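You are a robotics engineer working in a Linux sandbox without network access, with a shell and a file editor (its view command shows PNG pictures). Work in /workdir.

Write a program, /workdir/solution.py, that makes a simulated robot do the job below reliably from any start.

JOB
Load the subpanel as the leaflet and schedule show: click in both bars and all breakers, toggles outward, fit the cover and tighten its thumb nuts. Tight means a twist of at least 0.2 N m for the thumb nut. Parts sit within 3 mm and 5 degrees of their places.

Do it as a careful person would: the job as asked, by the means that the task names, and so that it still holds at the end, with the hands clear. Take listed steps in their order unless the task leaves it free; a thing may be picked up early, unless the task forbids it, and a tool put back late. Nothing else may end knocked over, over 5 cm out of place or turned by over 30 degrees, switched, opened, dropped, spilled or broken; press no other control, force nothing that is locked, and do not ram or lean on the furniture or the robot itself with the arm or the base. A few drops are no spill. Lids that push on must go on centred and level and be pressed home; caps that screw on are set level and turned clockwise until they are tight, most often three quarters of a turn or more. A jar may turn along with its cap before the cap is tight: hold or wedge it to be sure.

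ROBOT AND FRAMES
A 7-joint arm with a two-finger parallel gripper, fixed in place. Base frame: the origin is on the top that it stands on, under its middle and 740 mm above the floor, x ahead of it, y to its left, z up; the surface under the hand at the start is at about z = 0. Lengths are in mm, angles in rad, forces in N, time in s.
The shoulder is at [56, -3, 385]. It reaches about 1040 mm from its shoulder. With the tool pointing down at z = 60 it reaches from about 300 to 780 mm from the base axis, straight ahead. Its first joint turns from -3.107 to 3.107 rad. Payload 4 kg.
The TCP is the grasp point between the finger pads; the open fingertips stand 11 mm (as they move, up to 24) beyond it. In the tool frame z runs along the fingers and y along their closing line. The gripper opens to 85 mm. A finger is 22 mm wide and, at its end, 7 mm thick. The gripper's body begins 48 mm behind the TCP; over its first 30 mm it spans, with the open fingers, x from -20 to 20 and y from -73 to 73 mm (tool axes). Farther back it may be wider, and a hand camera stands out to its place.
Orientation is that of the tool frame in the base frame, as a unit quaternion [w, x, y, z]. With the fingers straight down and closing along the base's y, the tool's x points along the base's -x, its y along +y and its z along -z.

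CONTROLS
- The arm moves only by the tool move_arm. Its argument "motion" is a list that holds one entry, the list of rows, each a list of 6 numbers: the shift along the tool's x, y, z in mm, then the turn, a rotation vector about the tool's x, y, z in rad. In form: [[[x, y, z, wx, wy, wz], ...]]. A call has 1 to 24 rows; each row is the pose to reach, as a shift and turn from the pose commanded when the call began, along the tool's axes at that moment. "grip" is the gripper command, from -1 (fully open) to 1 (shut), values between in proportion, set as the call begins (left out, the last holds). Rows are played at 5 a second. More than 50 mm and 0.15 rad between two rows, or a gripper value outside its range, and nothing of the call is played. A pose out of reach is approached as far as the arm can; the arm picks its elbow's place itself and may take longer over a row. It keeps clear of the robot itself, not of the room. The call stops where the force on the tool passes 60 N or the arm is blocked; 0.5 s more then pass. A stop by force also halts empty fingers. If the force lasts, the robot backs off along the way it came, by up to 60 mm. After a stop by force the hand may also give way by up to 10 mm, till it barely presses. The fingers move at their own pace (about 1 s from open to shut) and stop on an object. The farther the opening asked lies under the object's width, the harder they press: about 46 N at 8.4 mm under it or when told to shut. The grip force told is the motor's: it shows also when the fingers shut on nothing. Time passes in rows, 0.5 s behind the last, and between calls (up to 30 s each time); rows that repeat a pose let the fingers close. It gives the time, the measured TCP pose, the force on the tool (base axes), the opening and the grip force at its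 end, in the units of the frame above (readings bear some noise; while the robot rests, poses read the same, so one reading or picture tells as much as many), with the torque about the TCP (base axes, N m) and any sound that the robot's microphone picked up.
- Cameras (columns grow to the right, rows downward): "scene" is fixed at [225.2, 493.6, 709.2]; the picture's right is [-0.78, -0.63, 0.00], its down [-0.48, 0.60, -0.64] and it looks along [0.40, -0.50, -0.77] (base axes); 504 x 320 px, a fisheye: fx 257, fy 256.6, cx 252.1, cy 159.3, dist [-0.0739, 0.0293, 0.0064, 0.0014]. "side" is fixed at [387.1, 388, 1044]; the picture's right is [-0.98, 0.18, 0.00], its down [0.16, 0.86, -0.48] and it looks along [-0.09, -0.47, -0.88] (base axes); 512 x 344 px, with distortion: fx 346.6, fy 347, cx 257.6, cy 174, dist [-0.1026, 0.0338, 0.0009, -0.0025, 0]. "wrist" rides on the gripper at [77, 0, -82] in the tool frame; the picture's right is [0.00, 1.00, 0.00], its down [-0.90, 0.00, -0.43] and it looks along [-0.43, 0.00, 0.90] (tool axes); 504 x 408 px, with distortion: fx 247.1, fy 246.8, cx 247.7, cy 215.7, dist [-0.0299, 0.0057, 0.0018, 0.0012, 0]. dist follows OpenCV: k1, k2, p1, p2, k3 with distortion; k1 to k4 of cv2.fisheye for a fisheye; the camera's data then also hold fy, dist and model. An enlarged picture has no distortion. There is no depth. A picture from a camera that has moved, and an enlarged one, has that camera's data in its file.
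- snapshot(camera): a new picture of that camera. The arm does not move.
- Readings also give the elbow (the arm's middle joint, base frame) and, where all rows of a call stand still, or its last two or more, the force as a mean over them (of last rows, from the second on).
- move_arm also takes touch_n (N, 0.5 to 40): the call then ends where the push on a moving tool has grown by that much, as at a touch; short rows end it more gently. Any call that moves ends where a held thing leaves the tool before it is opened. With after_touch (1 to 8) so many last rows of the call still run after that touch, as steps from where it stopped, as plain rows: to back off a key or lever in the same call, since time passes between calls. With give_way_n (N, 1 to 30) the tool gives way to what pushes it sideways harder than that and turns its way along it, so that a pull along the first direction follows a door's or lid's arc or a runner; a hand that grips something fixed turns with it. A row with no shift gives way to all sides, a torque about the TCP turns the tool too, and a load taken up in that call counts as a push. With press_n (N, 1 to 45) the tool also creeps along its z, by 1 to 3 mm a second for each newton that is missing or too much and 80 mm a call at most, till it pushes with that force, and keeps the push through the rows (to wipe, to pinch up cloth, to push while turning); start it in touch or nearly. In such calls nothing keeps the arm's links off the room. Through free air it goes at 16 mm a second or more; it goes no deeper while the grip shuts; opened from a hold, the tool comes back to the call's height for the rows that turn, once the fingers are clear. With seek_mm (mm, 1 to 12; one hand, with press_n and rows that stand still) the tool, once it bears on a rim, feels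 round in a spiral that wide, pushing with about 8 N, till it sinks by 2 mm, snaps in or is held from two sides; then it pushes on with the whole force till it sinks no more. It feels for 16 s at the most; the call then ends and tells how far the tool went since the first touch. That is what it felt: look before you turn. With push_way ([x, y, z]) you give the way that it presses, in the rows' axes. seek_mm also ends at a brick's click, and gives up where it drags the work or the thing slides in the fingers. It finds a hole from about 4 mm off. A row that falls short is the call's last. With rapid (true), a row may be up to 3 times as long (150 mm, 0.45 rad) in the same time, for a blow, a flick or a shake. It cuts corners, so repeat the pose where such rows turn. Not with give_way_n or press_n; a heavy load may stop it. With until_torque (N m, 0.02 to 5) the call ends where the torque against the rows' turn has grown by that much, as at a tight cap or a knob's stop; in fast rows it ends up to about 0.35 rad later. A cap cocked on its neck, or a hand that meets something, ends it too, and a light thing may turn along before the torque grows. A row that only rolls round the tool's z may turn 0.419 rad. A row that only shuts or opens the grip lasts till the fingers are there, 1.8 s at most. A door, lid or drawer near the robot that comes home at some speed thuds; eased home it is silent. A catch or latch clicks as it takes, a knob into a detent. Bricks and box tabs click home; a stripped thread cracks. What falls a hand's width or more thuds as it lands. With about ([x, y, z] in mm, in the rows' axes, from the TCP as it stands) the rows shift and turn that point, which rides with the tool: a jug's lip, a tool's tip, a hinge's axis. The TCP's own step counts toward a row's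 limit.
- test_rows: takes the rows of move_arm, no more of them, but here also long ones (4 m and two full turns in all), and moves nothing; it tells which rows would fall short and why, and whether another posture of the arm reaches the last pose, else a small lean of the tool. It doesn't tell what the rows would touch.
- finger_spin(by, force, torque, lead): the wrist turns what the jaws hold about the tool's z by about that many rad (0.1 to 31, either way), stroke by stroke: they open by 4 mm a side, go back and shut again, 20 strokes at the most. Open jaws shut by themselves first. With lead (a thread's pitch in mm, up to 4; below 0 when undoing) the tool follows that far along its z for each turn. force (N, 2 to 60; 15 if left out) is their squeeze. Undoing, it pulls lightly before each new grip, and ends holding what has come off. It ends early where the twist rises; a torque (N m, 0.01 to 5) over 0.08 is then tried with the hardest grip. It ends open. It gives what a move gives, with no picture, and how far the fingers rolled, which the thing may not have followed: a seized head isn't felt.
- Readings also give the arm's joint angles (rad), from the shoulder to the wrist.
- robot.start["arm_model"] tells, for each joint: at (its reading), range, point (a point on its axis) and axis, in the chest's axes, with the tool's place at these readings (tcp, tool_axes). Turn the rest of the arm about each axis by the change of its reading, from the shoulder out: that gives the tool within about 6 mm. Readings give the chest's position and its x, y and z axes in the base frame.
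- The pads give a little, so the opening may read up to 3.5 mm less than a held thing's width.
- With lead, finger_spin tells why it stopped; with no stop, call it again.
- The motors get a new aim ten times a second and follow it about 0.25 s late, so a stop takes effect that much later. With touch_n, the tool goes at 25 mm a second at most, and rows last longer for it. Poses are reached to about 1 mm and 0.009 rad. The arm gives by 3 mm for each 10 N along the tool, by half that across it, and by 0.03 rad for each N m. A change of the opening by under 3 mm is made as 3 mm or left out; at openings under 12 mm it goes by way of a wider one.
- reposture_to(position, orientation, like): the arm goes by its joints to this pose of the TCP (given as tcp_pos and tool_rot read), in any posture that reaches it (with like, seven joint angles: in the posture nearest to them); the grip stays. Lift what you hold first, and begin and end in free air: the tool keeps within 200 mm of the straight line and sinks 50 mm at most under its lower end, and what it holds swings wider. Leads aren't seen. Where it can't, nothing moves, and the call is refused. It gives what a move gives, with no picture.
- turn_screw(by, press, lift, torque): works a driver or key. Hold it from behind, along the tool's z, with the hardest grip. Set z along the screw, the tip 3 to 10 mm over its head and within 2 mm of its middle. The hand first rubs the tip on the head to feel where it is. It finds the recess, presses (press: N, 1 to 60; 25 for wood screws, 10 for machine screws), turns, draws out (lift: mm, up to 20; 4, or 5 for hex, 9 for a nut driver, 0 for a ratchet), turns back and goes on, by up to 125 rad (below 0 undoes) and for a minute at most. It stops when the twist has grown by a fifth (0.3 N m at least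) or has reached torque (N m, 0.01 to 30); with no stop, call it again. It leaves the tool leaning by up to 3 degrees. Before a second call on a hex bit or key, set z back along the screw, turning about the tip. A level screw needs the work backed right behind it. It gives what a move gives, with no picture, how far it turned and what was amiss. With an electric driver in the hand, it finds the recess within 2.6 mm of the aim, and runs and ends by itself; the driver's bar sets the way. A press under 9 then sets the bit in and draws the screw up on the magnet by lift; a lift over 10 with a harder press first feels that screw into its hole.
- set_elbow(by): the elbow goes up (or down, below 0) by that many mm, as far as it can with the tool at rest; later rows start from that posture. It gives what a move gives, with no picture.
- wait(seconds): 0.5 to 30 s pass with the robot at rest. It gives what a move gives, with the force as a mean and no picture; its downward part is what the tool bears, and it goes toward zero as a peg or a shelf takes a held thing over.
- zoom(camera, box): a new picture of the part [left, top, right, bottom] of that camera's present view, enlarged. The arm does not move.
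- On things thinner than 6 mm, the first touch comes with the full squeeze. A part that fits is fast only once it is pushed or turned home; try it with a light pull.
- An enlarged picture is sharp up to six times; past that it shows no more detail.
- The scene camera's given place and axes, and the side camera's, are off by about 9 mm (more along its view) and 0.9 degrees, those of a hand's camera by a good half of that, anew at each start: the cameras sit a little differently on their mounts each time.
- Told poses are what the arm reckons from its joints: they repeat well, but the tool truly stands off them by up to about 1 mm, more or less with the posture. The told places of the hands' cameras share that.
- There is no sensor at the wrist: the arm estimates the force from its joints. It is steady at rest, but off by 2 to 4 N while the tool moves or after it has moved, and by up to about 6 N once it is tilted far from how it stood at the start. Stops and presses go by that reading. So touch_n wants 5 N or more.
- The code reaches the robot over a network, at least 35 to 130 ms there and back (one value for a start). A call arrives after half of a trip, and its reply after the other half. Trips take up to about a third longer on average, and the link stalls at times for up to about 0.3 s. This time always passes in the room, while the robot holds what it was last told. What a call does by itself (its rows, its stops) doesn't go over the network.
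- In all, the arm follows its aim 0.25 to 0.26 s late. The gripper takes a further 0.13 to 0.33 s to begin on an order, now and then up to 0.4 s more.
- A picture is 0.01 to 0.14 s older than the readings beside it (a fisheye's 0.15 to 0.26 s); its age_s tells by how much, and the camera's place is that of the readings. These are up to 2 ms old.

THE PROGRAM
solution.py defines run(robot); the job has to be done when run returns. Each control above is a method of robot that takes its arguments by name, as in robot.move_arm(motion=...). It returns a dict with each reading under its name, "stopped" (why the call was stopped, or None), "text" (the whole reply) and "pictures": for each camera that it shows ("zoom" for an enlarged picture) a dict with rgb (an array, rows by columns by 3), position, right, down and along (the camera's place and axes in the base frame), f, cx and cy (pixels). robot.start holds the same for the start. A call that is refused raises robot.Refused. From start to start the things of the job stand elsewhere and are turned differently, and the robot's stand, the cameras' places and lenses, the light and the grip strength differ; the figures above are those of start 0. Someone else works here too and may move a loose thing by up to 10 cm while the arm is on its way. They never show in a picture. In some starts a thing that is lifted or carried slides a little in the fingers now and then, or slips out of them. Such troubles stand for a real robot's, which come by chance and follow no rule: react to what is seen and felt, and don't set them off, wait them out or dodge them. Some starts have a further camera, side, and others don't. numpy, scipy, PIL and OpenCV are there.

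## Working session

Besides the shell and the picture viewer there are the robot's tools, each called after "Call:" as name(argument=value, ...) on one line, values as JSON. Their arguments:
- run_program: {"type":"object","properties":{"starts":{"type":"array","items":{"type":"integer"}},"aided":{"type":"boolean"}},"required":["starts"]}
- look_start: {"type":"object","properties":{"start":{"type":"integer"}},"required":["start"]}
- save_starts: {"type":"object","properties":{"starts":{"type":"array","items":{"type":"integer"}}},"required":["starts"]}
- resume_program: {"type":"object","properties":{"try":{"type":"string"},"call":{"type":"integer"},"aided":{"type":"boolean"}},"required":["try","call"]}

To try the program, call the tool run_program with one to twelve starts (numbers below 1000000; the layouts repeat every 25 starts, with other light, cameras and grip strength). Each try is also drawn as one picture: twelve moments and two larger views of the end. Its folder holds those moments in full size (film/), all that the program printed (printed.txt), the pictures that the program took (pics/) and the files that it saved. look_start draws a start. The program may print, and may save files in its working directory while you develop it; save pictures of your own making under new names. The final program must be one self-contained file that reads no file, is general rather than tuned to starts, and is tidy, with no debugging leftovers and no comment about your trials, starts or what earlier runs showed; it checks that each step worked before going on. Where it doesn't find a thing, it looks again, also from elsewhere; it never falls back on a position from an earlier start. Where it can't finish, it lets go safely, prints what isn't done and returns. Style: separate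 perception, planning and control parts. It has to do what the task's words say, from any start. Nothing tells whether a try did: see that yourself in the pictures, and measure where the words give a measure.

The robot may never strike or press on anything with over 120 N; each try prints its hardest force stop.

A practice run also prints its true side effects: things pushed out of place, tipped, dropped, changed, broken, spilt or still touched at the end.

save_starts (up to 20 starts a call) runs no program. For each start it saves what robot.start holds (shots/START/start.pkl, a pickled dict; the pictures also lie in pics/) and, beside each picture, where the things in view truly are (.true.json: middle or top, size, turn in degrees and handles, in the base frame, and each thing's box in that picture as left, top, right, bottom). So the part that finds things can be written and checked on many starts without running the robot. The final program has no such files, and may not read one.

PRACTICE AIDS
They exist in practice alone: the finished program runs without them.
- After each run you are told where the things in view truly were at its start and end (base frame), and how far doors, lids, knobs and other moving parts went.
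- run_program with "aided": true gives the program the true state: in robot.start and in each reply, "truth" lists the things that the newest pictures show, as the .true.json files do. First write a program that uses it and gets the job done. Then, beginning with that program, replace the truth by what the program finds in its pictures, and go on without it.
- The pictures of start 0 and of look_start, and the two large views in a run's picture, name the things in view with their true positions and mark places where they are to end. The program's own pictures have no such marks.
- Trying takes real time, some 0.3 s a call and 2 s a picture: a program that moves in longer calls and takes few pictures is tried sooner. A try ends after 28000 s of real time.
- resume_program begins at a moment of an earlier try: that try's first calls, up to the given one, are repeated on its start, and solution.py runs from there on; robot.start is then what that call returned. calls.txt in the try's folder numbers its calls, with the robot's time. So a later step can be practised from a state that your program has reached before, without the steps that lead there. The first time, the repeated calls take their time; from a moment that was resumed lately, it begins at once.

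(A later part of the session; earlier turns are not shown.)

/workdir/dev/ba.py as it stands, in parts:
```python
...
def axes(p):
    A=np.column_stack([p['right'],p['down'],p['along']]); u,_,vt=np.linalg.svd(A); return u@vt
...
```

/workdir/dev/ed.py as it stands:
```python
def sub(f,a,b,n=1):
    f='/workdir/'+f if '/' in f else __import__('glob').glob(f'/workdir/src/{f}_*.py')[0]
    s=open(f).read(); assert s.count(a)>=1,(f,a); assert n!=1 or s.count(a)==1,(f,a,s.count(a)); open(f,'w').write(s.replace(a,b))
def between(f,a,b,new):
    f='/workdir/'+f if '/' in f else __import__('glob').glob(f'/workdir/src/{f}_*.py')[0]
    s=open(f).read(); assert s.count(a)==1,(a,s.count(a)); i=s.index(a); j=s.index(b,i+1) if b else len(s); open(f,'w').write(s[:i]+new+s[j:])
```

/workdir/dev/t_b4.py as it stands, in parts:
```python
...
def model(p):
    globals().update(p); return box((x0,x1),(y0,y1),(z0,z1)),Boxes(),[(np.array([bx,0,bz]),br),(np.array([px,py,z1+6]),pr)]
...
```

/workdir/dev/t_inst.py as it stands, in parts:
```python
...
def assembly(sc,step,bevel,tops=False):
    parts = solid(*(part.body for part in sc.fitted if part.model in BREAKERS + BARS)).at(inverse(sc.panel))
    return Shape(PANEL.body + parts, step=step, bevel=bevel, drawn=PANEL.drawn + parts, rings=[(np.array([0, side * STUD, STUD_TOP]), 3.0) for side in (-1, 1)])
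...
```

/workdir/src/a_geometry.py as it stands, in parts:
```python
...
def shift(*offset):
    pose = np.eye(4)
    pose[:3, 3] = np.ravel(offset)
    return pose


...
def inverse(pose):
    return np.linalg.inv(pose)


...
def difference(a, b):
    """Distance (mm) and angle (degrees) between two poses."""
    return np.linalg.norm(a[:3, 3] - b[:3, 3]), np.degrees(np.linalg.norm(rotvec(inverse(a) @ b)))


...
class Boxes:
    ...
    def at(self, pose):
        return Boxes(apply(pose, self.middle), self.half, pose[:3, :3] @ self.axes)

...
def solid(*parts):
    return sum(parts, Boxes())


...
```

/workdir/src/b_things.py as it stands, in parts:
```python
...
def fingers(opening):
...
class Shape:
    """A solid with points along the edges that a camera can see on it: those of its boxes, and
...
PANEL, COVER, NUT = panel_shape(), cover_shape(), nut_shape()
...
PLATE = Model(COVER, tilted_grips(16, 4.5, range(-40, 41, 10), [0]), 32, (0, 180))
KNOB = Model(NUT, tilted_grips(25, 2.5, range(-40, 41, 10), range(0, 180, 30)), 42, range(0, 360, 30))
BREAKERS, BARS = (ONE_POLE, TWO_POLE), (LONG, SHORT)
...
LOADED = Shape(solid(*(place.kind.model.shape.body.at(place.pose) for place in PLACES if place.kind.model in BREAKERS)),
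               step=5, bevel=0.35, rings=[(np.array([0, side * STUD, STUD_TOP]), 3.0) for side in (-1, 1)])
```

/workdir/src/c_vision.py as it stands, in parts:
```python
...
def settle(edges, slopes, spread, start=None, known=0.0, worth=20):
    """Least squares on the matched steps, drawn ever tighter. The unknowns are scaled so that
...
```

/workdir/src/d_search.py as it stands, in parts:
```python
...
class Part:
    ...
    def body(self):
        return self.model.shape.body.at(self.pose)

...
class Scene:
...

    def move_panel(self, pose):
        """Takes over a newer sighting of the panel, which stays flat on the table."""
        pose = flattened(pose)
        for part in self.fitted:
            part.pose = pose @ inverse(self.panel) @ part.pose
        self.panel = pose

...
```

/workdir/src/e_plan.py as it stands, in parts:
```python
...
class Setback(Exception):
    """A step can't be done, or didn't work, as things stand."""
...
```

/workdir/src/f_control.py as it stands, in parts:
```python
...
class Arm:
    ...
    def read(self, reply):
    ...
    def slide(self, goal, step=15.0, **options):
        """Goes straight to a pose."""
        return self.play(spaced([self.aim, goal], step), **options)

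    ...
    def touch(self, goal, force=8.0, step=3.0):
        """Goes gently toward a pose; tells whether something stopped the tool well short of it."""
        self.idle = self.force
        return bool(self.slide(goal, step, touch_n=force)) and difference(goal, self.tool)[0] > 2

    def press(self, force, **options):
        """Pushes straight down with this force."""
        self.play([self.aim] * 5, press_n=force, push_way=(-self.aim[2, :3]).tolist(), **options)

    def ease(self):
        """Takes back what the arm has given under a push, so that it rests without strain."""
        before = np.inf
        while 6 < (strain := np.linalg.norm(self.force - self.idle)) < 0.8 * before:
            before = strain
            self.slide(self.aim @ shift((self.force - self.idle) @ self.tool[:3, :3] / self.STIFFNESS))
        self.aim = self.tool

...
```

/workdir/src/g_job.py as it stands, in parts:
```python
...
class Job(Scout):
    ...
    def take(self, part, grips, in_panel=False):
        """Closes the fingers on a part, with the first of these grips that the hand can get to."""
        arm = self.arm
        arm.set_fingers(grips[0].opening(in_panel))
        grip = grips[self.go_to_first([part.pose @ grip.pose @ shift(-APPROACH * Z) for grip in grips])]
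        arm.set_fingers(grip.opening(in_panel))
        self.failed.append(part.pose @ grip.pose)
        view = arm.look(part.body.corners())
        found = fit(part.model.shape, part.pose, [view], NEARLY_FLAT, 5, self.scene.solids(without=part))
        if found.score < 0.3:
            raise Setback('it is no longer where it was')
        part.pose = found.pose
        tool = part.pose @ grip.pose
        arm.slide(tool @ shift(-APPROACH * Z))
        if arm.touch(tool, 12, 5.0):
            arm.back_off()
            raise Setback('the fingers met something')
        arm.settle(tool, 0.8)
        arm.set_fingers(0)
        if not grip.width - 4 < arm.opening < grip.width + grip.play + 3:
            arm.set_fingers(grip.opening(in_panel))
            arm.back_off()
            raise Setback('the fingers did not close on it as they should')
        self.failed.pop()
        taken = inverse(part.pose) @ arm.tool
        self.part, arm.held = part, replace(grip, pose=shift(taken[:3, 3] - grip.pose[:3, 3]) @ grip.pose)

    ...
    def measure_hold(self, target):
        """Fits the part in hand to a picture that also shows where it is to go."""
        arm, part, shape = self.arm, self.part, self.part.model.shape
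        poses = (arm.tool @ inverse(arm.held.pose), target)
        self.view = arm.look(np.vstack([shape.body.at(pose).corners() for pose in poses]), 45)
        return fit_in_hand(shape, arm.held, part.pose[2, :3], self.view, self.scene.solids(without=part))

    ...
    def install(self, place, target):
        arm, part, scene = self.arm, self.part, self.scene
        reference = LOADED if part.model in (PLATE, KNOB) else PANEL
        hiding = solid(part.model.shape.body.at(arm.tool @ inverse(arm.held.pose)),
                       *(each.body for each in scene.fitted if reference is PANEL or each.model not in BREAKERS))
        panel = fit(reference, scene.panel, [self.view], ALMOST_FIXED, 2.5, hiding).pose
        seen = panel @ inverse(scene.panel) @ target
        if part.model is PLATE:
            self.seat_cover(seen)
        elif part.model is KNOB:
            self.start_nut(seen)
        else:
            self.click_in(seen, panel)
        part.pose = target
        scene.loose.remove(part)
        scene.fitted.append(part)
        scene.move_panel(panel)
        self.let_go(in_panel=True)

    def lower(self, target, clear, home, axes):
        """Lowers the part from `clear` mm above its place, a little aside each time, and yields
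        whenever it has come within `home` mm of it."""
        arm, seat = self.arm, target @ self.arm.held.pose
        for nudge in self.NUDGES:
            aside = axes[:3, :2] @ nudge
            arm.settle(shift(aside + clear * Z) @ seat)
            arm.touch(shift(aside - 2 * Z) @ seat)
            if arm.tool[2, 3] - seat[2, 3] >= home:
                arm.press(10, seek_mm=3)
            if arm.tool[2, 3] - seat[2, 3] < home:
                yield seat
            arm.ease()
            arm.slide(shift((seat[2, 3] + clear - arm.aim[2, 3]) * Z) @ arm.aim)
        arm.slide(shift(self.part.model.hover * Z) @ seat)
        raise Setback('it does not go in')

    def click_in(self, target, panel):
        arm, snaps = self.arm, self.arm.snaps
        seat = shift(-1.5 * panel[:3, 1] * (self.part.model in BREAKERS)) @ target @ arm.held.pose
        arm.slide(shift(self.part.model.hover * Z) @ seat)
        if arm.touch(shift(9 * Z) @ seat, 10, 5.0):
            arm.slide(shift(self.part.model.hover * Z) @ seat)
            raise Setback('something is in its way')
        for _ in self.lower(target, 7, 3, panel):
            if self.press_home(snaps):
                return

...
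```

```bash
cd /workdir && cat > /tmp/e.py <<'E'
exec(open('/workdir/dev/ed.py').read())
sub('d_search','''    def move_panel(self, pose):''','''    def assembly(self):
        """The shape of the panel with the bars and the breakers that are in it."""
        parts = solid(*(part.body for part in self.fitted if part.model in BARS + BREAKERS)).at(inverse(self.panel))
        return Shape(PANEL.body + parts, step=7, bevel=0.35, drawn=PANEL.drawn + parts)

    def move_panel(self, pose):''')
sub('g_job','''        reference = LOADED if part.model in (PLATE, KNOB) else PANEL
        hiding = solid(part.model.shape.body.at(arm.tool @ inverse(arm.held.pose)),
                       *(each.body for each in scene.fitted if reference is PANEL or each.model not in BREAKERS))
''','''        reference = LOADED if part.model in (PLATE, KNOB) else scene.assembly()
        hiding = solid(part.model.shape.body.at(arm.tool @ inverse(arm.held.pose)),
                       *(each.body for each in scene.fitted if each.model in (PLATE, KNOB)))
''')
between('g_job','    def lower(self','    def click_in(','''    def lower(self, target, clear, home, axes):
        """Lowers the part from `clear` mm above its place, a little aside each time, and yields
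        whenever it has come within `home` mm of it. Gives up once the part has slid in the fingers."""
        arm, seat, snaps = self.arm, target @ self.arm.held.pose, self.arm.snaps

        def height():
            return arm.tool[2, 3] - seat[2, 3]

        for nudge in self.NUDGES:
            aside = axes[:3, :2] @ nudge
            arm.settle(shift(aside + clear * Z) @ seat)
            arm.touch(shift(aside - 4 * Z) @ seat)
            slid = height() >= home and self.measure_hold(target)[1]
            if height() >= home and not slid:
                arm.press(10, seek_mm=3)
            if height() < home or arm.snaps > snaps:
                yield
                slid = height() < -3.5
            arm.ease()
            arm.slide(shift((seat[2, 3] + clear - arm.aim[2, 3]) * Z) @ arm.aim)
            if slid:
                break
        arm.slide(shift(self.part.model.hover * Z) @ seat)
        raise Setback('it does not go in')

''')
sub('g_job','''        if found.score < 0.3:
            raise Setback('it is no longer where it was')''','''        if found.score < 0.35 or difference(found.pose, part.pose)[0] > 4.5:
            raise Setback('it is no longer where it was')''')
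E
cat dev/ed.py; python /tmp/e.py; cat dev/x_drop.py; cat dev/t_drop.py; grep -h "DROP" runs/033_*/log.txt | cut -c1-120; sed -n 60,212p src/a_geometry.py
```

```text
def sub(f,a,b,n=1):
    f='/workdir/'+f if '/' in f else __import__('glob').glob(f'/workdir/src/{f}_*.py')[0]
    s=open(f).read(); assert s.count(a)>=1,(f,a); assert n!=1 or s.count(a)==1,(f,a,s.count(a)); open(f,'w').write(s.replace(a,b))
def between(f,a,b,new):
    f='/workdir/'+f if '/' in f else __import__('glob').glob(f'/workdir/src/{f}_*.py')[0]
    s=open(f).read(); assert s.count(a)==1,(a,s.count(a)); i=s.index(a); j=s.index(b,i+1) if b else len(s); open(f,'w').write(s[:i]+new+s[j:])
# dev hook: after n places, drop parts into the panel and photograph them
import os
_rng = np.random.default_rng()
_N = {100: 0, 101: 2, 102: 3, 103: 5, 105: 7, 106: 9}
def _drop_run(self, place):
    k = PLACES.index(place); n = DEV.setdefault('n', None)
    if n is None:
        key = int(abs(self.scene.panel[0, 3]) * 10) ; n = DEV['n'] = CFG['fill'].pop(0) if False else None
    return k
_complete = Job.complete
def _claim():
    for i, n in enumerate(CFG['fills']):
        try: os.close(os.open(f"/workdir/tmp/claim_{CFG['tag']}_{i}", os.O_CREAT | os.O_EXCL)); return n
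        except FileExistsError: pass
    return 4
def complete(self, place):
    k = PLACES.index(place)
    if 'n' not in DEV: DEV['n'] = _claim(); log('FILL', DEV['n'])
    if k < DEV['n']: return _complete(self, place)
    if k >= min(DEV['n'] + 4, 14): raise Missing('dev stop')
    arm, panel = self.arm, self.scene.panel
    self.unseen = box(150, 130, (0, 120)).at(panel) if k > DEV['n'] else Boxes()
    try:
        part = self.find(place.kind); self.pick_up(part, Transfer(self.scene, part, None))
        goals = []
        while len(goals) < 10:
            T = shift(apply(panel, [_rng.uniform(-120, 120), _rng.uniform(-100, 100), _rng.uniform(170, 220)])) @ turn(Z, _rng.uniform(0, 360)) @ turn(X, _rng.uniform(0, 40)) @ DOWN
            if Posture(T).room[0] > 5: goals.append(T)
        self.go_to_first(goals); log('DROP', part.kind.name, (inverse(panel) @ arm.tool)[:3, 3].round())
        arm.set_fingers(FULL_OPENING); self.scene.loose.remove(part); self.part = None
        self.unseen = box(150, 130, (0, 120)).at(panel); corners = PANEL_HULL.at(panel).corners(); ns = []
        for side in [Z] + [slanted(24, heading(a)) for a in range(0, 360, 90)]:
            with suppress(Setback):
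                self.go_to_see(corners, 370, [(way, 3 * np.linalg.norm(way - side)) for way in [side] + [w for w, _ in FROM_ABOVE]])
                ns.append(arm.look(corners, 30).n)
        log('DROPPED', KINDS.index(part.kind), *ns)
    except Setback: self.recover()
Job.complete = complete
import re,sys,glob,pickle,numpy as np
for d in sorted(sum([glob.glob(f'/workdir/runs/{r}_*') for r in sys.argv[1:]],[])):
    L=open(d+'/log.txt').read().split('\n'); t0=p0=None; path=0
    try: panel=pickle.load(open(d+'/state00.pkl','rb'))['scene']['panel']
    except: continue
    for i,l in enumerate(L):
        m=re.match(r' *(\d+) +(\d+) +\. (\S+).* p \[([^\]]*)\]',l)
        if m: p=np.array(m[4].split(),float); t=int(m[2]); pp=p
        if 'pick_up ->' in l: t0,p0=t,p; g=l.split('->')[1].split('cpu')[0]
        if m and 'held thing left' in l and t0:
            q=(np.linalg.inv(panel)@np.r_[p,1])[:3]
            print(d[-11:],m[1],g,f'dt={t-t0} dist={np.linalg.norm(p-p0):.0f} rows={m[3]}',re.search('in row (\d+)',l)[1],'panel',q.round())
1134   2029 DROP 15 A breaker [ 69.  49. 174.]
1145   2044 DROPPED 2 1137 1139 1141 1143 1145
1157   2068 DROP ground fault breaker [ 67. -85. 221.]
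1168   2084 DROPPED 4 1160 1162 1164 1166 1168
1191   2127 DROP arc fault breaker [ 75.  84. 172.]
1202   2143 DROPPED 5 1194 1196 1198 1200 1202
 209    414 DROP dryer breaker [ 21.  80. 180.]
 221    429 DROPPED 0 213 215 217 219 221
 235    458 DROP 15 A breaker [-31. 100. 197.]
 246    471 DROPPED 2 238 240 242 244 246
 258    492 DROP ground fault breaker [-68. -25. 207.]
 269    508 DROPPED 4 261 263 265 267 269
 285    539 DROP 15 A breaker [-36.  43. 186.]
 296    553 DROPPED 2 288 290 292 294 296
 387    726 DROP 15 A breaker [ 91.  78. 208.]
 398    739 DROPPED 2 390 392 394 396 398
 410    764 DROP 15 A breaker [-13.   6. 219.]
 421    779 DROPPED 2 413 415 417 419 421
 436    807 DROP ground fault breaker [ 30.  96. 215.]
 448    822 DROPPED 4 439 442 444 446 448
 461    845 DROP 20 A breaker [ 39.  73. 216.]
 472    860 DROPPED 3 464 466 468 470 472
 222    417 DROP 15 A breaker [ 83.  -1. 184.]
 233    431 DROPPED 2 225 227 229 231 233
 247    458 DROP ground fault breaker [  7.  64. 204.]
 258    472 DROPPED 4 250 252 254 256 258
 270    491 DROP 15 A breaker [-18.  32. 209.]
 281    505 DROPPED 2 273 275 277 279 281
 296    537 DROP 15 A breaker [-105.   83.  201.]
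 307    553 DROPPED 2 299 301 303 305 307
  84    198 DROP neutral bar [-114.  -94.  179.]
  96    220 DROPPED 6 87 89 91 93 96
 113    254 DROP ground bar [ -6. -96. 182.]
 125    275 DROPPED 7 116 118 120 122 125
 137    301 DROP dryer breaker [-67.  60. 218.]
 149    322 DROPPED 0 140 142 144 146 149
 163    356 DROP 15 A breaker [ -7.  91. 191.]
 175    374 DROPPED 2 166 168 170 172 175
 237    457 DROP ground fault breaker [-115.   85.  216.]
 249    476 DROPPED 4 240 242 244 246 249
 264    505 DROP 15 A breaker [-70.  10. 199.]
 275    520 DROPPED 2 267 269 271 273 275
 291    550 DROP 15 A breaker [-115.    7.  186.]
 302    566 DROPPED 2 294 296 298 300 302
 315    592 DROP ground fault breaker [ 69.  92. 175.]
 328    612 DROPPED 4 318 320 323 325 328
def inverse(pose):
    return np.linalg.inv(pose)


def apply(pose, points):
    return np.asarray(points, float) @ pose[:3, :3].T + pose[:3, 3]


def rotvec(pose):
    return Rotation.from_matrix(pose[..., :3, :3]).as_rotvec()


def difference(a, b):
    """Distance (mm) and angle (degrees) between two poses."""
    return np.linalg.norm(a[:3, 3] - b[:3, 3]), np.degrees(np.linalg.norm(rotvec(inverse(a) @ b)))


def flattened(pose):
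    """The nearest pose that stands upright on the table."""
    return frame(pose[:3, 3] * (X + Y), pose[:3, 0], Z)


def blend(a, b, share):
    pose = a @ twist(share * rotvec(inverse(a) @ b))
    pose[:3, 3] = a[:3, 3] + share * (b[:3, 3] - a[:3, 3])
    return pose


def heading(degrees):
    return np.array([np.cos(np.radians(degrees)), np.sin(np.radians(degrees)), 0.0])


def bearing(v):
    return np.degrees(np.arctan2(v[1], v[0]))


CUBE = np.array(list(itertools.product((-1.0, 1.0), repeat=3)))


class Boxes:
    """A solid made of boxes, each with its middle, half sizes and axes."""

    def __init__(self, middle=(), half=(), axes=None):
        self.middle = np.reshape(middle, (-1, 3)).astype(float)
        self.half = np.reshape(half, (-1, 3)).astype(float)
        self.axes = np.tile(np.eye(3), (len(self), 1, 1)) if axes is None else axes

    def __len__(self):
        return len(self.middle)

    def __getitem__(self, which):
        return Boxes(self.middle[which], self.half[which], self.axes[which].reshape(-1, 3, 3))

    def __add__(self, other):
        return Boxes(np.vstack([self.middle, other.middle]), np.vstack([self.half, other.half]),
                     np.vstack([self.axes, other.axes]))

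    def at(self, pose):
        return Boxes(apply(pose, self.middle), self.half, pose[:3, :3] @ self.axes)

    def grown(self, margin):
        return Boxes(self.middle, self.half + margin, self.axes)

    def corners(self):
        offsets = (CUBE * self.half[:, None]) @ self.axes.transpose(0, 2, 1)
        return (self.middle[:, None] + offsets).reshape(-1, 3)

    def faces(self, share):
        """Nine points on the middle part of each face, and the face's normal at each."""
        spots = np.array([np.roll([side, a, b], axis) for axis in range(3) for side in (-1, 1)
                          for a in (-share, 0, share) for b in (-share, 0, share)])
        normals = np.trunc(spots) @ self.axes.transpose(0, 2, 1)
        points = self.middle[:, None] + (spots * self.half[:, None]) @ self.axes.transpose(0, 2, 1) + 0.2 * normals
        return points.reshape(-1, 3), normals.reshape(-1, 3)

    def local(self, points):
        """Points (p, 3) in each box's own frame: (boxes, 3, p)."""
        return self.axes.transpose(0, 2, 1) @ (points.T - self.middle[..., None])

    def distance(self, points):
        """Distance of each point from each box: (boxes, p)."""
        return np.linalg.norm(np.maximum(abs(self.local(points)) - self.half[..., None], 0), axis=1)

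    def pierced(self, starts, ends):
        """How far along each line it last leaves the solid, as a share of the line; 0 if it misses."""
        start = self.local(starts)
        way = self.local(ends) - start + 1e-9
        centre, spread = -start / way, self.half[..., None] / abs(way)
        enter, leave = (centre - spread).max(1), (centre + spread).min(1)
        return np.where((enter < leave) & (enter < 1), leave, 0).max(0, initial=0)

    def hide(self, points, eye):
        """Tells for each point whether the solid lies between it and the eye."""
        return self.pierced(points, eye[None]) > 0

    def top(self, points):
        """How high the solid reaches above each point."""
        return 2000 * self.pierced(points, points + 2000 * Z)

    def gaps(self, poses, other, enough=30.0):
        """Gap of this solid at each pose to another solid, up to `enough`; below 0 they overlap."""
        poses = np.reshape(poses, (-1, 4, 4))
        if len(poses) > 200:
            return np.concatenate([self.gaps(poses[k:k + 200], other, enough) for k in range(0, len(poses), 200)])
        result = np.full(len(poses), float(enough))
        middle = self.middle @ poses[:, :3, :3].transpose(0, 2, 1) + poses[:, None, :3, 3]
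        reach = np.linalg.norm(self.half, axis=1) + enough
        low, high = (middle - reach[:, None]).min((0, 1)), (middle + reach[:, None]).max((0, 1))
        extent = (abs(other.axes) @ other.half[:, :, None])[..., 0]
        other = other[((other.middle + extent > low) & (other.middle - extent < high)).all(1)]
        if not len(other):
            return result
        near = other.distance(middle.reshape(-1, 3)).reshape(len(other), len(poses), -1) < reach
        j, n, i = np.nonzero(near)
        back = other.axes[j].transpose(0, 2, 1)
        offset = (back @ (middle[n, i] - other.middle[j])[..., None])[..., 0]
        axes = back @ poses[n, :3, :3] @ self.axes[i]
        np.minimum.at(result, n, separation(offset, axes, self.half[i], other.half[j], enough))
        return result


def separation(offset, axes, half, fixed_half, enough):
    """Separating-axis gap of pairs of boxes; the first is given in the frame of the second."""
    size = abs(axes)
    gap = np.maximum(
        (abs(offset) - fixed_half - np.einsum('nij,nj->ni', size, half)).max(1),
        (abs(np.einsum('nij,ni->nj', axes, offset)) - half - np.einsum('nij,ni->nj', size, fixed_half)).max(1))
    close = gap < enough
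    t, r, s, a, b = offset[close, :, None], axes[close], size[close], fixed_half[close, :, None], half[close, None]
    p, q = [1, 2, 0], [2, 0, 1]
    crossed = (abs(t[:, q] * r[:, p] - t[:, p] * r[:, q]) - a[:, p] * s[:, q] - a[:, q] * s[:, p]
               - b[:, :, p] * s[:, :, q] - b[:, :, q] * s[:, :, p])
    sine = np.sqrt(np.maximum(1 - r * r, 1e-9))
    gap[close] = np.maximum(gap[close], np.where(sine > 0.05, crossed / sine, -np.inf).max((1, 2)))
    return gap


def box(x, y, z):
    """One box from its three spans; a single number stands for a span about zero."""
    spans = np.array([(-s, s) if np.isscalar(s) else s for s in (x, y, z)], float)
    return Boxes(spans.mean(1), abs(spans[:, 1] - spans[:, 0]) / 2)


def solid(*parts):
    return sum(parts, Boxes())


def mirrored(boxes, axis):
    """The solid together with its mirror image across the plane normal to an axis."""
    flip = np.diag(1 - 2 * axis)
    return boxes + Boxes(boxes.middle @ flip, boxes.half, flip @ boxes.axes @ flip)

Traceback (most recent call last):
  File "/tmp/e.py", line 2, in <module>
    sub('d_search','''    def move_panel(self, pose):''','''    def assembly(self):
    ~~~^^^^^^^^^^^^^^^^^^^^^^^^^^^^^^^^^^^^^^^^^^^^^^^^^^^^^^^^^^^^^^^^^^^^^^^^^^^^
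  File "<string>", line 2, in sub
IndexError: list index out of range
```

```bash
cd /workdir && ls && ls src dev && wc -l src/*.py && cat /tmp/e.py && cat dev/ed.py
```

```text
data
dev
pics
runs
shots
solution.py
src
src_031
start0
tmp
dev:
__pycache__
ba.py
build.py
cfg.py
d.py
ed.py
efit.py
g_br.py
g_br2.py
g_c.py
g_c2.py
g_pan2.py
g_panel.py
geo.py
harness.py
kin0.py
layouts.py
lg.sh
lib.py
low.sh
mos.py
nuts.sh
pcal.py
presses.py
slips.py
t1.py
t2.py
t_b.py
t_b2.py
t_b3.py
t_b4.py
t_big.py
t_board.py
t_cal.py
t_cal2.py
t_col.py
t_cov.py
t_drop.py
t_fail.py
t_fail2.py
t_hand.py
t_id.py
t_inst.py
t_j.py
t_mem.py
t_miss.py
t_nut.py
t_nut2.py
t_plan.py
t_ring.py
t_route.py
t_scene.py
t_skew.py
t_skew2.py
t_small.py
t_sv.py
t_truth.py
t_vote.py
t_where.py
t_x.py
tail.py
tri.py
v_hold.py
v_miss.py
v_ov.py
x1.py
x_drop.py
x_nut.py

src:
a_geometry.py
b_things.py
c_vision.py
d_search.py
e_plan.py
f_control.py
g_job.py
   212 src/a_geometry.py
   320 src/b_things.py
   247 src/c_vision.py
   365 src/d_search.py
   337 src/e_plan.py
   141 src/f_control.py
   460 src/g_job.py
  2082 total
exec(open('/workdir/dev/ed.py').read())
sub('d_search','''    def move_panel(self, pose):''','''    def assembly(self):
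        """The shape of the panel with the bars and the breakers that are in it."""
        parts = solid(*(part.body for part in self.fitted if part.model in BARS + BREAKERS)).at(inverse(self.panel))
        return Shape(PANEL.body + parts, step=7, bevel=0.35, drawn=PANEL.drawn + parts)

    def move_panel(self, pose):''')
sub('g_job','''        reference = LOADED if part.model in (PLATE, KNOB) else PANEL
        hiding = solid(part.model.shape.body.at(arm.tool @ inverse(arm.held.pose)),
                       *(each.body for each in scene.fitted if reference is PANEL or each.model not in BREAKERS))
''','''        reference = LOADED if part.model in (PLATE, KNOB) else scene.assembly()
        hiding = solid(part.model.shape.body.at(arm.tool @ inverse(arm.held.pose)),
                       *(each.body for each in scene.fitted if each.model in (PLATE, KNOB)))
''')
between('g_job','    def lower(self','    def click_in(','''    def lower(self, target, clear, home, axes):
        """Lowers the part from `clear` mm above its place, a little aside each time, and yields
        whenever it has come within `home` mm of it. Gives up once the part has slid in the fingers."""
        arm, seat, snaps = self.arm, target @ self.arm.held.pose, self.arm.snaps

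        def height():
            return arm.tool[2, 3] - seat[2, 3]

        for nudge in self.NUDGES:
            aside = axes[:3, :2] @ nudge
            arm.settle(shift(aside + clear * Z) @ seat)
            arm.touch(shift(aside - 4 * Z) @ seat)
            slid = height() >= home and self.measure_hold(target)[1]
            if height() >= home and not slid:
                arm.press(10, seek_mm=3)
            if height() < home or arm.snaps > snaps:
                yield
                slid = height() < -3.5
            arm.ease()
            arm.slide(shift((seat[2, 3] + clear - arm.aim[2, 3]) * Z) @ arm.aim)
            if slid:
                break
        arm.slide(shift(self.part.model.hover * Z) @ seat)
        raise Setback('it does not go in')

''')
sub('g_job','''        if found.score < 0.3:
            raise Setback('it is no longer where it was')''','''        if found.score < 0.35 or difference(found.pose, part.pose)[0] > 4.5:
            raise Setback('it is no longer where it was')''')
def sub(f,a,b,n=1):
    f='/workdir/'+f if '/' in f else __import__('glob').glob(f'/workdir/src/{f}_*.py')[0]
    s=open(f).read(); assert s.count(a)>=1,(f,a); assert n!=1 or s.count(a)==1,(f,a,s.count(a)); open(f,'w').write(s.replace(a,b))
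def between(f,a,b,new):
    f='/workdir/'+f if '/' in f else __import__('glob').glob(f'/workdir/src/{f}_*.py')[0]
    s=open(f).read(); assert s.count(a)==1,(a,s.count(a)); i=s.index(a); j=s.index(b,i+1) if b else len(s); open(f,'w').write(s[:i]+new+s[j:])
```

```bash
cd /workdir && cp -r src src_035 && sed -i "s/'d_search'/'d'/; s/'g_job'/'g'/" /tmp/e.py && python /tmp/e.py && cat src/g_job.py
```

```text
# ======================================================================================
# Control: looking round
# ======================================================================================

class Scout:
    """Takes the hand clear of everything from pose to pose, and the camera to what must be seen."""
    TALL = STAND + box(2000, 2000, (0, 325))        # nothing on the worktop is higher
    BEHIND = box(670, (180, 540), (0, 320))         # where the boards stand, in the panel's frame
    LOOKS = [(380, 0, -2.2), (220, 0, -2.2), (300, 36, None), (220, 0, -0.7), (220, 0, 0.7), (300, -36, None), (220, 0, 2.2), (380, 0, 2.2)]

    def __init__(self, arm):
        self.arm, self.scene, self.part = arm, None, None       # `part` is the one in hand
        self.unseen = Boxes()                                   # room to keep out of for now
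        self.failed = []                                        # poses of the tool at which a grip did not work

    def obstacles(self):
        known = self.scene and self.scene.panel is not None
        return self.scene.solids(without=self.part) + self.unseen if known else self.TALL

    def route(self, goal, obstacles=None):
        body = hand(int(round(self.arm.opening)))
        if self.arm.held:
            body += self.part.model.shape.body.at(inverse(self.arm.held.pose))
        return plan_route(self.arm.tool, goal, body, self.obstacles() if obstacles is None else obstacles)

    def go(self, goal, obstacles=None):
        self.arm.follow(self.route(goal, obstacles))

    def go_to_first(self, goals, obstacles=None):
        """Takes the hand to the first of these poses that it can get to, and tells which that is."""
        for k, goal in enumerate(goals[:10]):
            try:
                route = self.route(goal, obstacles)
            except Setback:
                continue
            self.arm.follow(route)
            return k
        raise Setback('the hand cannot get there')

    def go_to_see(self, points, distance, sides=FROM_ABOVE, without=None):
        self.go_to_first(lookouts(points, sides, distance, self.arm.tool, int(round(self.arm.opening)),
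                                  self.obstacles(), self.scene.solids(without=without)))

    def survey(self):
        """Finds the panel, the boards and the parts."""
        arm, views = self.arm, []
        arm.slide(shift(max(0, 395 - arm.tool[2, 3]) * Z) @ arm.tool @ twist(arm.joints[6] / 3 * Z), 45)
        for distance in (480, 580):
            for swing in np.linspace(-105, 93, 7)[::-1 if arm.tool[1, 3] > 0 else 1]:
                self.go(overlook(swing, distance), self.TALL)
                views.append(arm.look())
            self.scene = Scene(table_shade(views))
            if any(self.measure_panel(guess) for guess in self.scene.panel_guesses(views)):
                break
        else:
            raise Setback('the panel is not to be seen')
        for view in views:
            view.remount(arm.mount)
        self.find_boards(views)
        views += self.tour()
        self.scene.find_boards(views)
        self.scene.search(views, *self.scene.region(), MODELS)

    def find_boards(self, views):
        """Finds the leaflet and the schedule in these pictures, or else in more, taken from their front."""
        panel = self.scene.panel
        self.scene.find_boards(views)
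        self.unseen = self.BEHIND.at(panel)
        for x in (-350, 0, 350):
            if len(self.scene.boards) < 2:
                with suppress(Setback):
                    self.go_to_see(apply(panel, [x, 300, 120] + 80 * CUBE), 450, facing(-panel[:3, 1]))
                    views.append(self.arm.look())
                    self.scene.find_boards(views)
        self.unseen = Boxes()

    def measure_panel(self, guess):
        """Tells whether the panel is near the guess. If so, looks at it from near and far and with the hand
        turned every way, which also tells how the camera sits on its mount."""
        arm, sightings = self.arm, []

        def look(pose, distance, obstacles, sides=FROM_ABOVE, roll=None):
            corners = PANEL_HULL.at(pose).corners()
            self.go_to_first(lookouts(corners, sides, distance, arm.tool, int(FULL_OPENING), obstacles, roll=roll),
                             obstacles)
            view = arm.look(corners, 12 if sightings else 80)
            found = sight_panel(pose, view, 20 if sightings else 80)
            if found.score > 0.45:
                sightings.append((view, inverse(view.pose) @ found.pose))
                arm.mount, pose = calibrate(sightings)
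            return pose

        with suppress(Setback):
            guess = look(guess, 470, self.TALL)
        if not sightings:
            return False
        low = STAND + box(2000, 2000, (0, 90)) + self.BEHIND.at(guess)
        for distance, slant, roll in self.LOOKS:
            way = slanted(slant, guess[:3, 0])
            with suppress(Setback):
                guess = look(guess, distance, low, [(side, 5 * np.linalg.norm(side - way)) for side, _ in FROM_ABOVE], roll)
        self.scene.panel = guess
        return True

    def tour(self, sides=FROM_ABOVE):
        """Pictures that between them show the whole worktop from above."""
        unseen, views = self.scene.ground(), []
        blockers = self.scene.fixtures() + PANEL_HULL.at(self.scene.panel)
        for _ in range(18):
            apart = np.linalg.norm(unseen[:, None] - unseen, axis=2)
            gain = (apart < 170).sum(1) / (np.linalg.norm(unseen - self.arm.tool[:3, 3], axis=1) + 100)
            if not len(unseen):
                break
            apart = apart[gain.argmax()]
            done = apart < 90
            with suppress(Setback):
                self.go_to_see(unseen[apart < 170], 340, sides)
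                views.append(self.arm.look())
                done |= covered(views[-1], unseen, blockers)
            unseen = unseen[~done]
        return views

    def inspect(self, part):
        """Looks closely at a part and round it; returns what lies there now, if anything."""
        corners, middle = part.body.corners(), part.middle
        self.go_to_see(corners, 380 if part.model is PLATE else 260, without=part)
        views = [self.arm.look(), self.arm.look(corners, 25)]
        now = self.update(views, middle)
        if now and now.model in BARS:
            for side in (1, -1):
                if now.screws < 0.8:
                    with suppress(Setback):
                        self.go_to_see(now.body.corners(), 240, facing(side * now.pose[:3, 2]), without=now)
                        views.append(self.arm.look(now.body.corners()))
                        self.scene.track(views[1:])
        return now

    def update(self, views, spot, reach=130):
        self.scene.track(views)
        self.scene.search(views, spot - reach, spot + reach, MODELS[1:], thorough=True)
        near = [part for part in self.scene.loose if np.linalg.norm((part.middle - spot)[:2]) < 30]
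        return max(near, key=lambda part: part.score, default=None)

    def find(self, kind):
        """A loose part of this kind that a close look has just borne out."""
        for attempt in range(3):
            passed = []
            while candidates := [part for part in self.scene.candidates(kind, doubtful=attempt > 0)
                                 if all(np.linalg.norm(part.middle - spot) > 20 for spot in passed)]:
                part = min(candidates, key=lambda each: 6 * each.misfits.get(kind, 1) + self.effort(each))
                passed.append(part.middle)
                part = self.inspect(part)
                if part and part.kind is kind and part.sharp:
                    return part
            views = self.tour([(slanted(25, heading(120 * attempt)), 0.0)] + [(way, 1 + cost) for way, cost in FROM_ABOVE])
            self.scene.track(views)
            self.scene.search(views, *self.scene.region(), MODELS, thorough=attempt > 0)
        raise Missing(f'no {kind.name} is to be seen')

    def effort(self, part):
        """How hard a part is to take, by the room round it, how well it was seen, and earlier failures."""
        cramped = min(grip_costs(part.pose, part.model.grips, self.scene.solids(without=part)).min(), 5)
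        failures = sum(np.linalg.norm(tool[:3, 3] - part.middle) < 50 for tool in self.failed)
        return cramped - 4 * part.score + 2 * failures


# ======================================================================================
# Control: the job
# ======================================================================================

class Job(Scout):
    ATTEMPTS = 12
    NUDGES = [(0, 0), (0, -0.8), (0, 0.8), (0.8, 0), (-0.8, 0), (1.3, -1.3), (-1.3, -1.3), (1.3, 1.3), (-1.3, 1.3)]

    def __init__(self, arm):
        super().__init__(arm)
        self.view = None        # the last picture of the part in hand
        self.nut = None         # where the nut that was set on last will be once it is tight

    def complete(self, place):
        self.fill(place)
        self.reseat()
        if place.kind is THUMB_NUT:
            self.tighten(self.scene.fitted[-1])

    def fill(self, place):
        """Brings a part of the right kind to its place and makes it fast, with several attempts."""
        for _ in range(self.ATTEMPTS):
            try:
                self.bring(self.find(place.kind), place)
                return
            except Missing:
                raise
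            except Setback as setback:
                print(f'{place.kind.name}, {place.where}: {setback}; trying again')
                self.recover()
        raise Setback(f'the {place.kind.name} would not go to its place')

    def bring(self, part, place):
        for _ in range(5):
            transfer = Transfer(self.scene, part, place)
            self.pick_up(part, transfer)
            target, is_place = self.carry(transfer)
            if is_place:
                return self.install(place, target)
            unsure = self.arm.held.play
            self.set_down(target)
            if unsure:
                part = self.find(place.kind)
        raise Setback('it could not be turned the right way')

    def pick_up(self, part, transfer):
        grips = transfer.grips(part)
        if not grips:
            raise Setback('there is no room for the fingers')
        grips.sort(key=lambda grip: sum(max(difference(part.pose @ grip.pose, tool)) < 12 for tool in self.failed))
        self.take(part, grips)
        self.arm.slide(shift(20 * Z) @ self.arm.aim, 10)

    def take(self, part, grips, in_panel=False):
        """Closes the fingers on a part, with the first of these grips that the hand can get to."""
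        arm = self.arm
        arm.set_fingers(grips[0].opening(in_panel))
        grip = grips[self.go_to_first([part.pose @ grip.pose @ shift(-APPROACH * Z) for grip in grips])]
        arm.set_fingers(grip.opening(in_panel))
        self.failed.append(part.pose @ grip.pose)
        view = arm.look(part.body.corners())
        found = fit(part.model.shape, part.pose, [view], NEARLY_FLAT, 5, self.scene.solids(without=part))
        if found.score < 0.35 or difference(found.pose, part.pose)[0] > 4.5:
            raise Setback('it is no longer where it was')
        part.pose = found.pose
        tool = part.pose @ grip.pose
        arm.slide(tool @ shift(-APPROACH * Z))
        if arm.touch(tool, 12, 5.0):
            arm.back_off()
            raise Setback('the fingers met something')
        arm.settle(tool, 0.8)
        arm.set_fingers(0)
        if not grip.width - 4 < arm.opening < grip.width + grip.play + 3:
            arm.set_fingers(grip.opening(in_panel))
            arm.back_off()
            raise Setback('the fingers did not close on it as they should')
        self.failed.pop()
        taken = inverse(part.pose) @ arm.tool
        self.part, arm.held = part, replace(grip, pose=shift(taken[:3, 3] - grip.pose[:3, 3]) @ grip.pose)

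    def carry(self, transfer):
        """Takes the part to hover over its next stop; returns that, and whether it is the part's place."""
        for _ in range(4):
            target, is_place = self.hover(transfer)
            if self.arm.held.play or self.check_hold(target):
                return target, is_place
        raise Setback('it keeps sliding in the fingers')

    def hover(self, transfer):
        targets = transfer.targets(self.arm.held)
        return targets[self.go_to_first([shift((self.part.model.hover if is_place else 25) * Z) @ target
                                         @ self.arm.held.pose for target, is_place in targets])]

    def check_hold(self, target):
        """Measures how the part lies in the fingers, and tells whether it has stayed put; if not, this grip
        no longer serves to fit it. What lies behind it can mislead, so bad news gets a second look."""
        arm = self.arm
        found, slid = self.measure_hold(target)
        if slid or found.score < 0.3:
            self.go_to_first([shift(apply(turn(Z, bearing(target[:3, 0]) + angle), [9, 11, 14])) @ arm.aim
                              for angle in range(0, 360, 90)] + [arm.aim])
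            found, slid = self.measure_hold(target)
        if found.score < 0.25:
            raise Setback('it cannot be made out in the fingers')
        arm.held.pose = inverse(found.pose) @ self.view.tool
        arm.held.firm &= not slid
        return not slid

    def measure_hold(self, target):
        """Fits the part in hand to a picture that also shows where it is to go."""
        arm, part, shape = self.arm, self.part, self.part.model.shape
        poses = (arm.tool @ inverse(arm.held.pose), target)
        self.view = arm.look(np.vstack([shape.body.at(pose).corners() for pose in poses]), 45)
        return fit_in_hand(shape, arm.held, part.pose[2, :3], self.view, self.scene.solids(without=part))

    def set_down(self, target):
        tool = target @ self.arm.held.pose
        self.arm.slide(shift(max(self.arm.tool[2, 3] - tool[2, 3], 3) * Z) @ tool)
        self.arm.touch(shift(-12 * Z) @ tool)
        self.part.pose = target
        self.let_go()

    def let_go(self, in_panel=False):
        self.arm.ease()
        self.arm.set_fingers(self.arm.held.opening(in_panel))
        self.part = None
        self.arm.back_off()

    def install(self, place, target):
        arm, part, scene = self.arm, self.part, self.scene
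        reference = LOADED if part.model in (PLATE, KNOB) else scene.assembly()
        hiding = solid(part.model.shape.body.at(arm.tool @ inverse(arm.held.pose)),
                       *(each.body for each in scene.fitted if each.model in (PLATE, KNOB)))
        panel = fit(reference, scene.panel, [self.view], ALMOST_FIXED, 2.5, hiding).pose
        seen = panel @ inverse(scene.panel) @ target
        if part.model is PLATE:
            self.seat_cover(seen)
        elif part.model is KNOB:
            self.start_nut(seen)
        else:
            self.click_in(seen, panel)
        part.pose = target
        scene.loose.remove(part)
        scene.fitted.append(part)
        scene.move_panel(panel)
        self.let_go(in_panel=True)

    def lower(self, target, clear, home, axes):
        """Lowers the part from `clear` mm above its place, a little aside each time, and yields
        whenever it has come within `home` mm of it. Gives up once the part has slid in the fingers."""
        arm, seat, snaps = self.arm, target @ self.arm.held.pose, self.arm.snaps

        def height():
            return arm.tool[2, 3] - seat[2, 3]

        for nudge in self.NUDGES:
            aside = axes[:3, :2] @ nudge
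            arm.settle(shift(aside + clear * Z) @ seat)
            arm.touch(shift(aside - 4 * Z) @ seat)
            slid = height() >= home and self.measure_hold(target)[1]
            if height() >= home and not slid:
                arm.press(10, seek_mm=3)
            if height() < home or arm.snaps > snaps:
                yield
                slid = height() < -3.5
            arm.ease()
            arm.slide(shift((seat[2, 3] + clear - arm.aim[2, 3]) * Z) @ arm.aim)
            if slid:
                break
        arm.slide(shift(self.part.model.hover * Z) @ seat)
        raise Setback('it does not go in')

    def click_in(self, target, panel):
        arm, snaps = self.arm, self.arm.snaps
        seat = shift(-1.5 * panel[:3, 1] * (self.part.model in BREAKERS)) @ target @ arm.held.pose
        arm.slide(shift(self.part.model.hover * Z) @ seat)
        if arm.touch(shift(9 * Z) @ seat, 10, 5.0):
            arm.slide(shift(self.part.model.hover * Z) @ seat)
            raise Setback('something is in its way')
        for _ in self.lower(target, 7, 3, panel):
            if self.press_home(snaps):
                return

    def press_home(self, snaps):
        """Presses ever harder until a snap is heard beyond so many; tells whether one was."""
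        for force in (32, 45):
            if self.arm.snaps == snaps:
                self.arm.press(force)
        return self.arm.snaps > snaps

    def reseat(self):
        """Presses the fitted parts home again, the nearest first, while one is known to have come loose."""
        arm, here = self.arm, self.arm.tool[:3, 3]
        for part in sorted(self.scene.fitted[:-1], key=lambda each: np.linalg.norm(each.middle - here)):
            if not arm.pops:
                return
            grips = [grip for grip in part.model.grips if grip.firm]
            costs = grip_costs(part.pose, grips, self.scene.solids(without=part), True)[0]
            self.take(part, [grips[k] for k in np.argsort(costs)], in_panel=True)
            arm.pops -= self.press_home(arm.snaps)
            self.let_go(in_panel=True)
        arm.pops = 0

    def seat_cover(self, target):
        for _ in self.lower(target, 22, 2, target):
            return self.arm.press(12)

    def start_nut(self, target):
        """Sets a nut over the stud's tip, down to where the thread begins."""
        next(self.lower(target, 19, 10, target))
        self.nut = frame((self.arm.tool @ inverse(self.arm.held.pose))[:3, 3] * (X + Y) + target[2, 3] * Z, X, Z)

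    def tighten(self, part):
        """Turns the nut down its thread, stroke by stroke, until it is tight."""
        arm, turned = self.arm, 0.0
        grip, length = plan_strokes(self.nut, self.scene.solids(without=part))
        self.go(self.nut @ grip.pose @ shift(-APPROACH * Z))
        try:
            while turned < THREAD + 6:
                start = shift(max(THREAD - turned, 0) * Z) @ self.nut
                arm.settle(start @ grip.pose, 0.9)
                arm.set_fingers(0)
                if arm.opening < grip.width - 4:
                    raise Setback('the nut is not on its stud')
                if self.twist(start, grip, length, turned > THREAD + 0.3):
                    return
                turned += length / 360
                arm.set_fingers(grip.opening())
                arm.play(stroke(start, grip, length, 0))
            raise Setback('the nut does not get tight')
        finally:
            arm.set_fingers(grip.opening())
            arm.back_off()

    def twist(self, nut, grip, length, overdue):
        """One clockwise stroke, in single steps wherever the nut resists; tells whether it is tight.
        A tight nut stays behind, and its corners force the jaws apart: that takes about 0.5 N m."""
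        arm, angle = self.arm, 0.0
        while angle < length - 8 and (overdue or arm.play(stroke(nut, grip, angle, length), until_torque=0.3)):
            angle = max(angle, (10 - bearing((inverse(nut) @ arm.tool @ inverse(grip.pose))[:3, 0])) % 360 - 10)
            narrowest = arm.opening
            for tool in stroke(nut, grip, angle, min(angle + 60, length)):
                arm.play([tool, tool])
                narrowest = min(narrowest, arm.opening)
                if arm.opening > narrowest + 1.1:
                    return True
            angle += 60
        return False

    def recover(self):
        """Gets the hand free after a setback: a part in it is set aside, one that fell is looked for."""
        for attempt in range(3):
            if self.arm.held:
                with suppress(Setback):
                    self.set_aside(by_touch=attempt > 0)
        if self.arm.held:
            raise Setback('the hand cannot get rid of a part')
        if self.part:
            with suppress(Setback):
                self.look_for_fallen()

    def set_aside(self, by_touch):
        transfer = Transfer(self.scene, self.part, None)
        if by_touch:
            self.arm.touch(shift(40 * Z) @ self.arm.aim, 20, 5.0)
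        self.set_down((self.hover if by_touch else self.carry)(transfer)[0])

    def look_for_fallen(self):
        spot = self.arm.tool[:3, 3] * (X + Y)
        self.scene.loose.remove(self.part)
        self.part = None
        self.arm.set_fingers(self.arm.opening + 20)
        self.go_to_see(spot + 60 * CUBE * (X + Y) + 10 * Z, 330)
        self.arm.set_fingers(FULL_OPENING)
        self.update([self.arm.look()], spot, 250)

    def stand_clear(self):
        """Lowers onto whatever is below anything that is still in hand, and takes the hand up and away."""
        arm = self.arm
        if arm.held:
            with suppress(Setback):
                arm.touch(shift(-arm.tool[2, 3] * Z) @ arm.tool)
                self.let_go()
        try:
            self.go(overlook(np.clip(bearing(arm.tool[:3, 3] - SHOULDER), -90, 90)))
        except Setback:
            arm.touch(shift(max(200 - arm.tool[2, 3], 0) * Z) @ arm.tool, 15, 5.0)


def run(robot):
    job, todo = Job(Arm(robot)), list(PLACES)
    try:
        job.survey()
        while todo:
            job.complete(todo[0])
            todo.pop(0)
    except Setback as setback:
        print(f'Stopped: {setback}. Not done:', '; '.join(f'{place.kind.name} ({place.where})' for place in todo))
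    with suppress(Setback):
        job.stand_clear()
```

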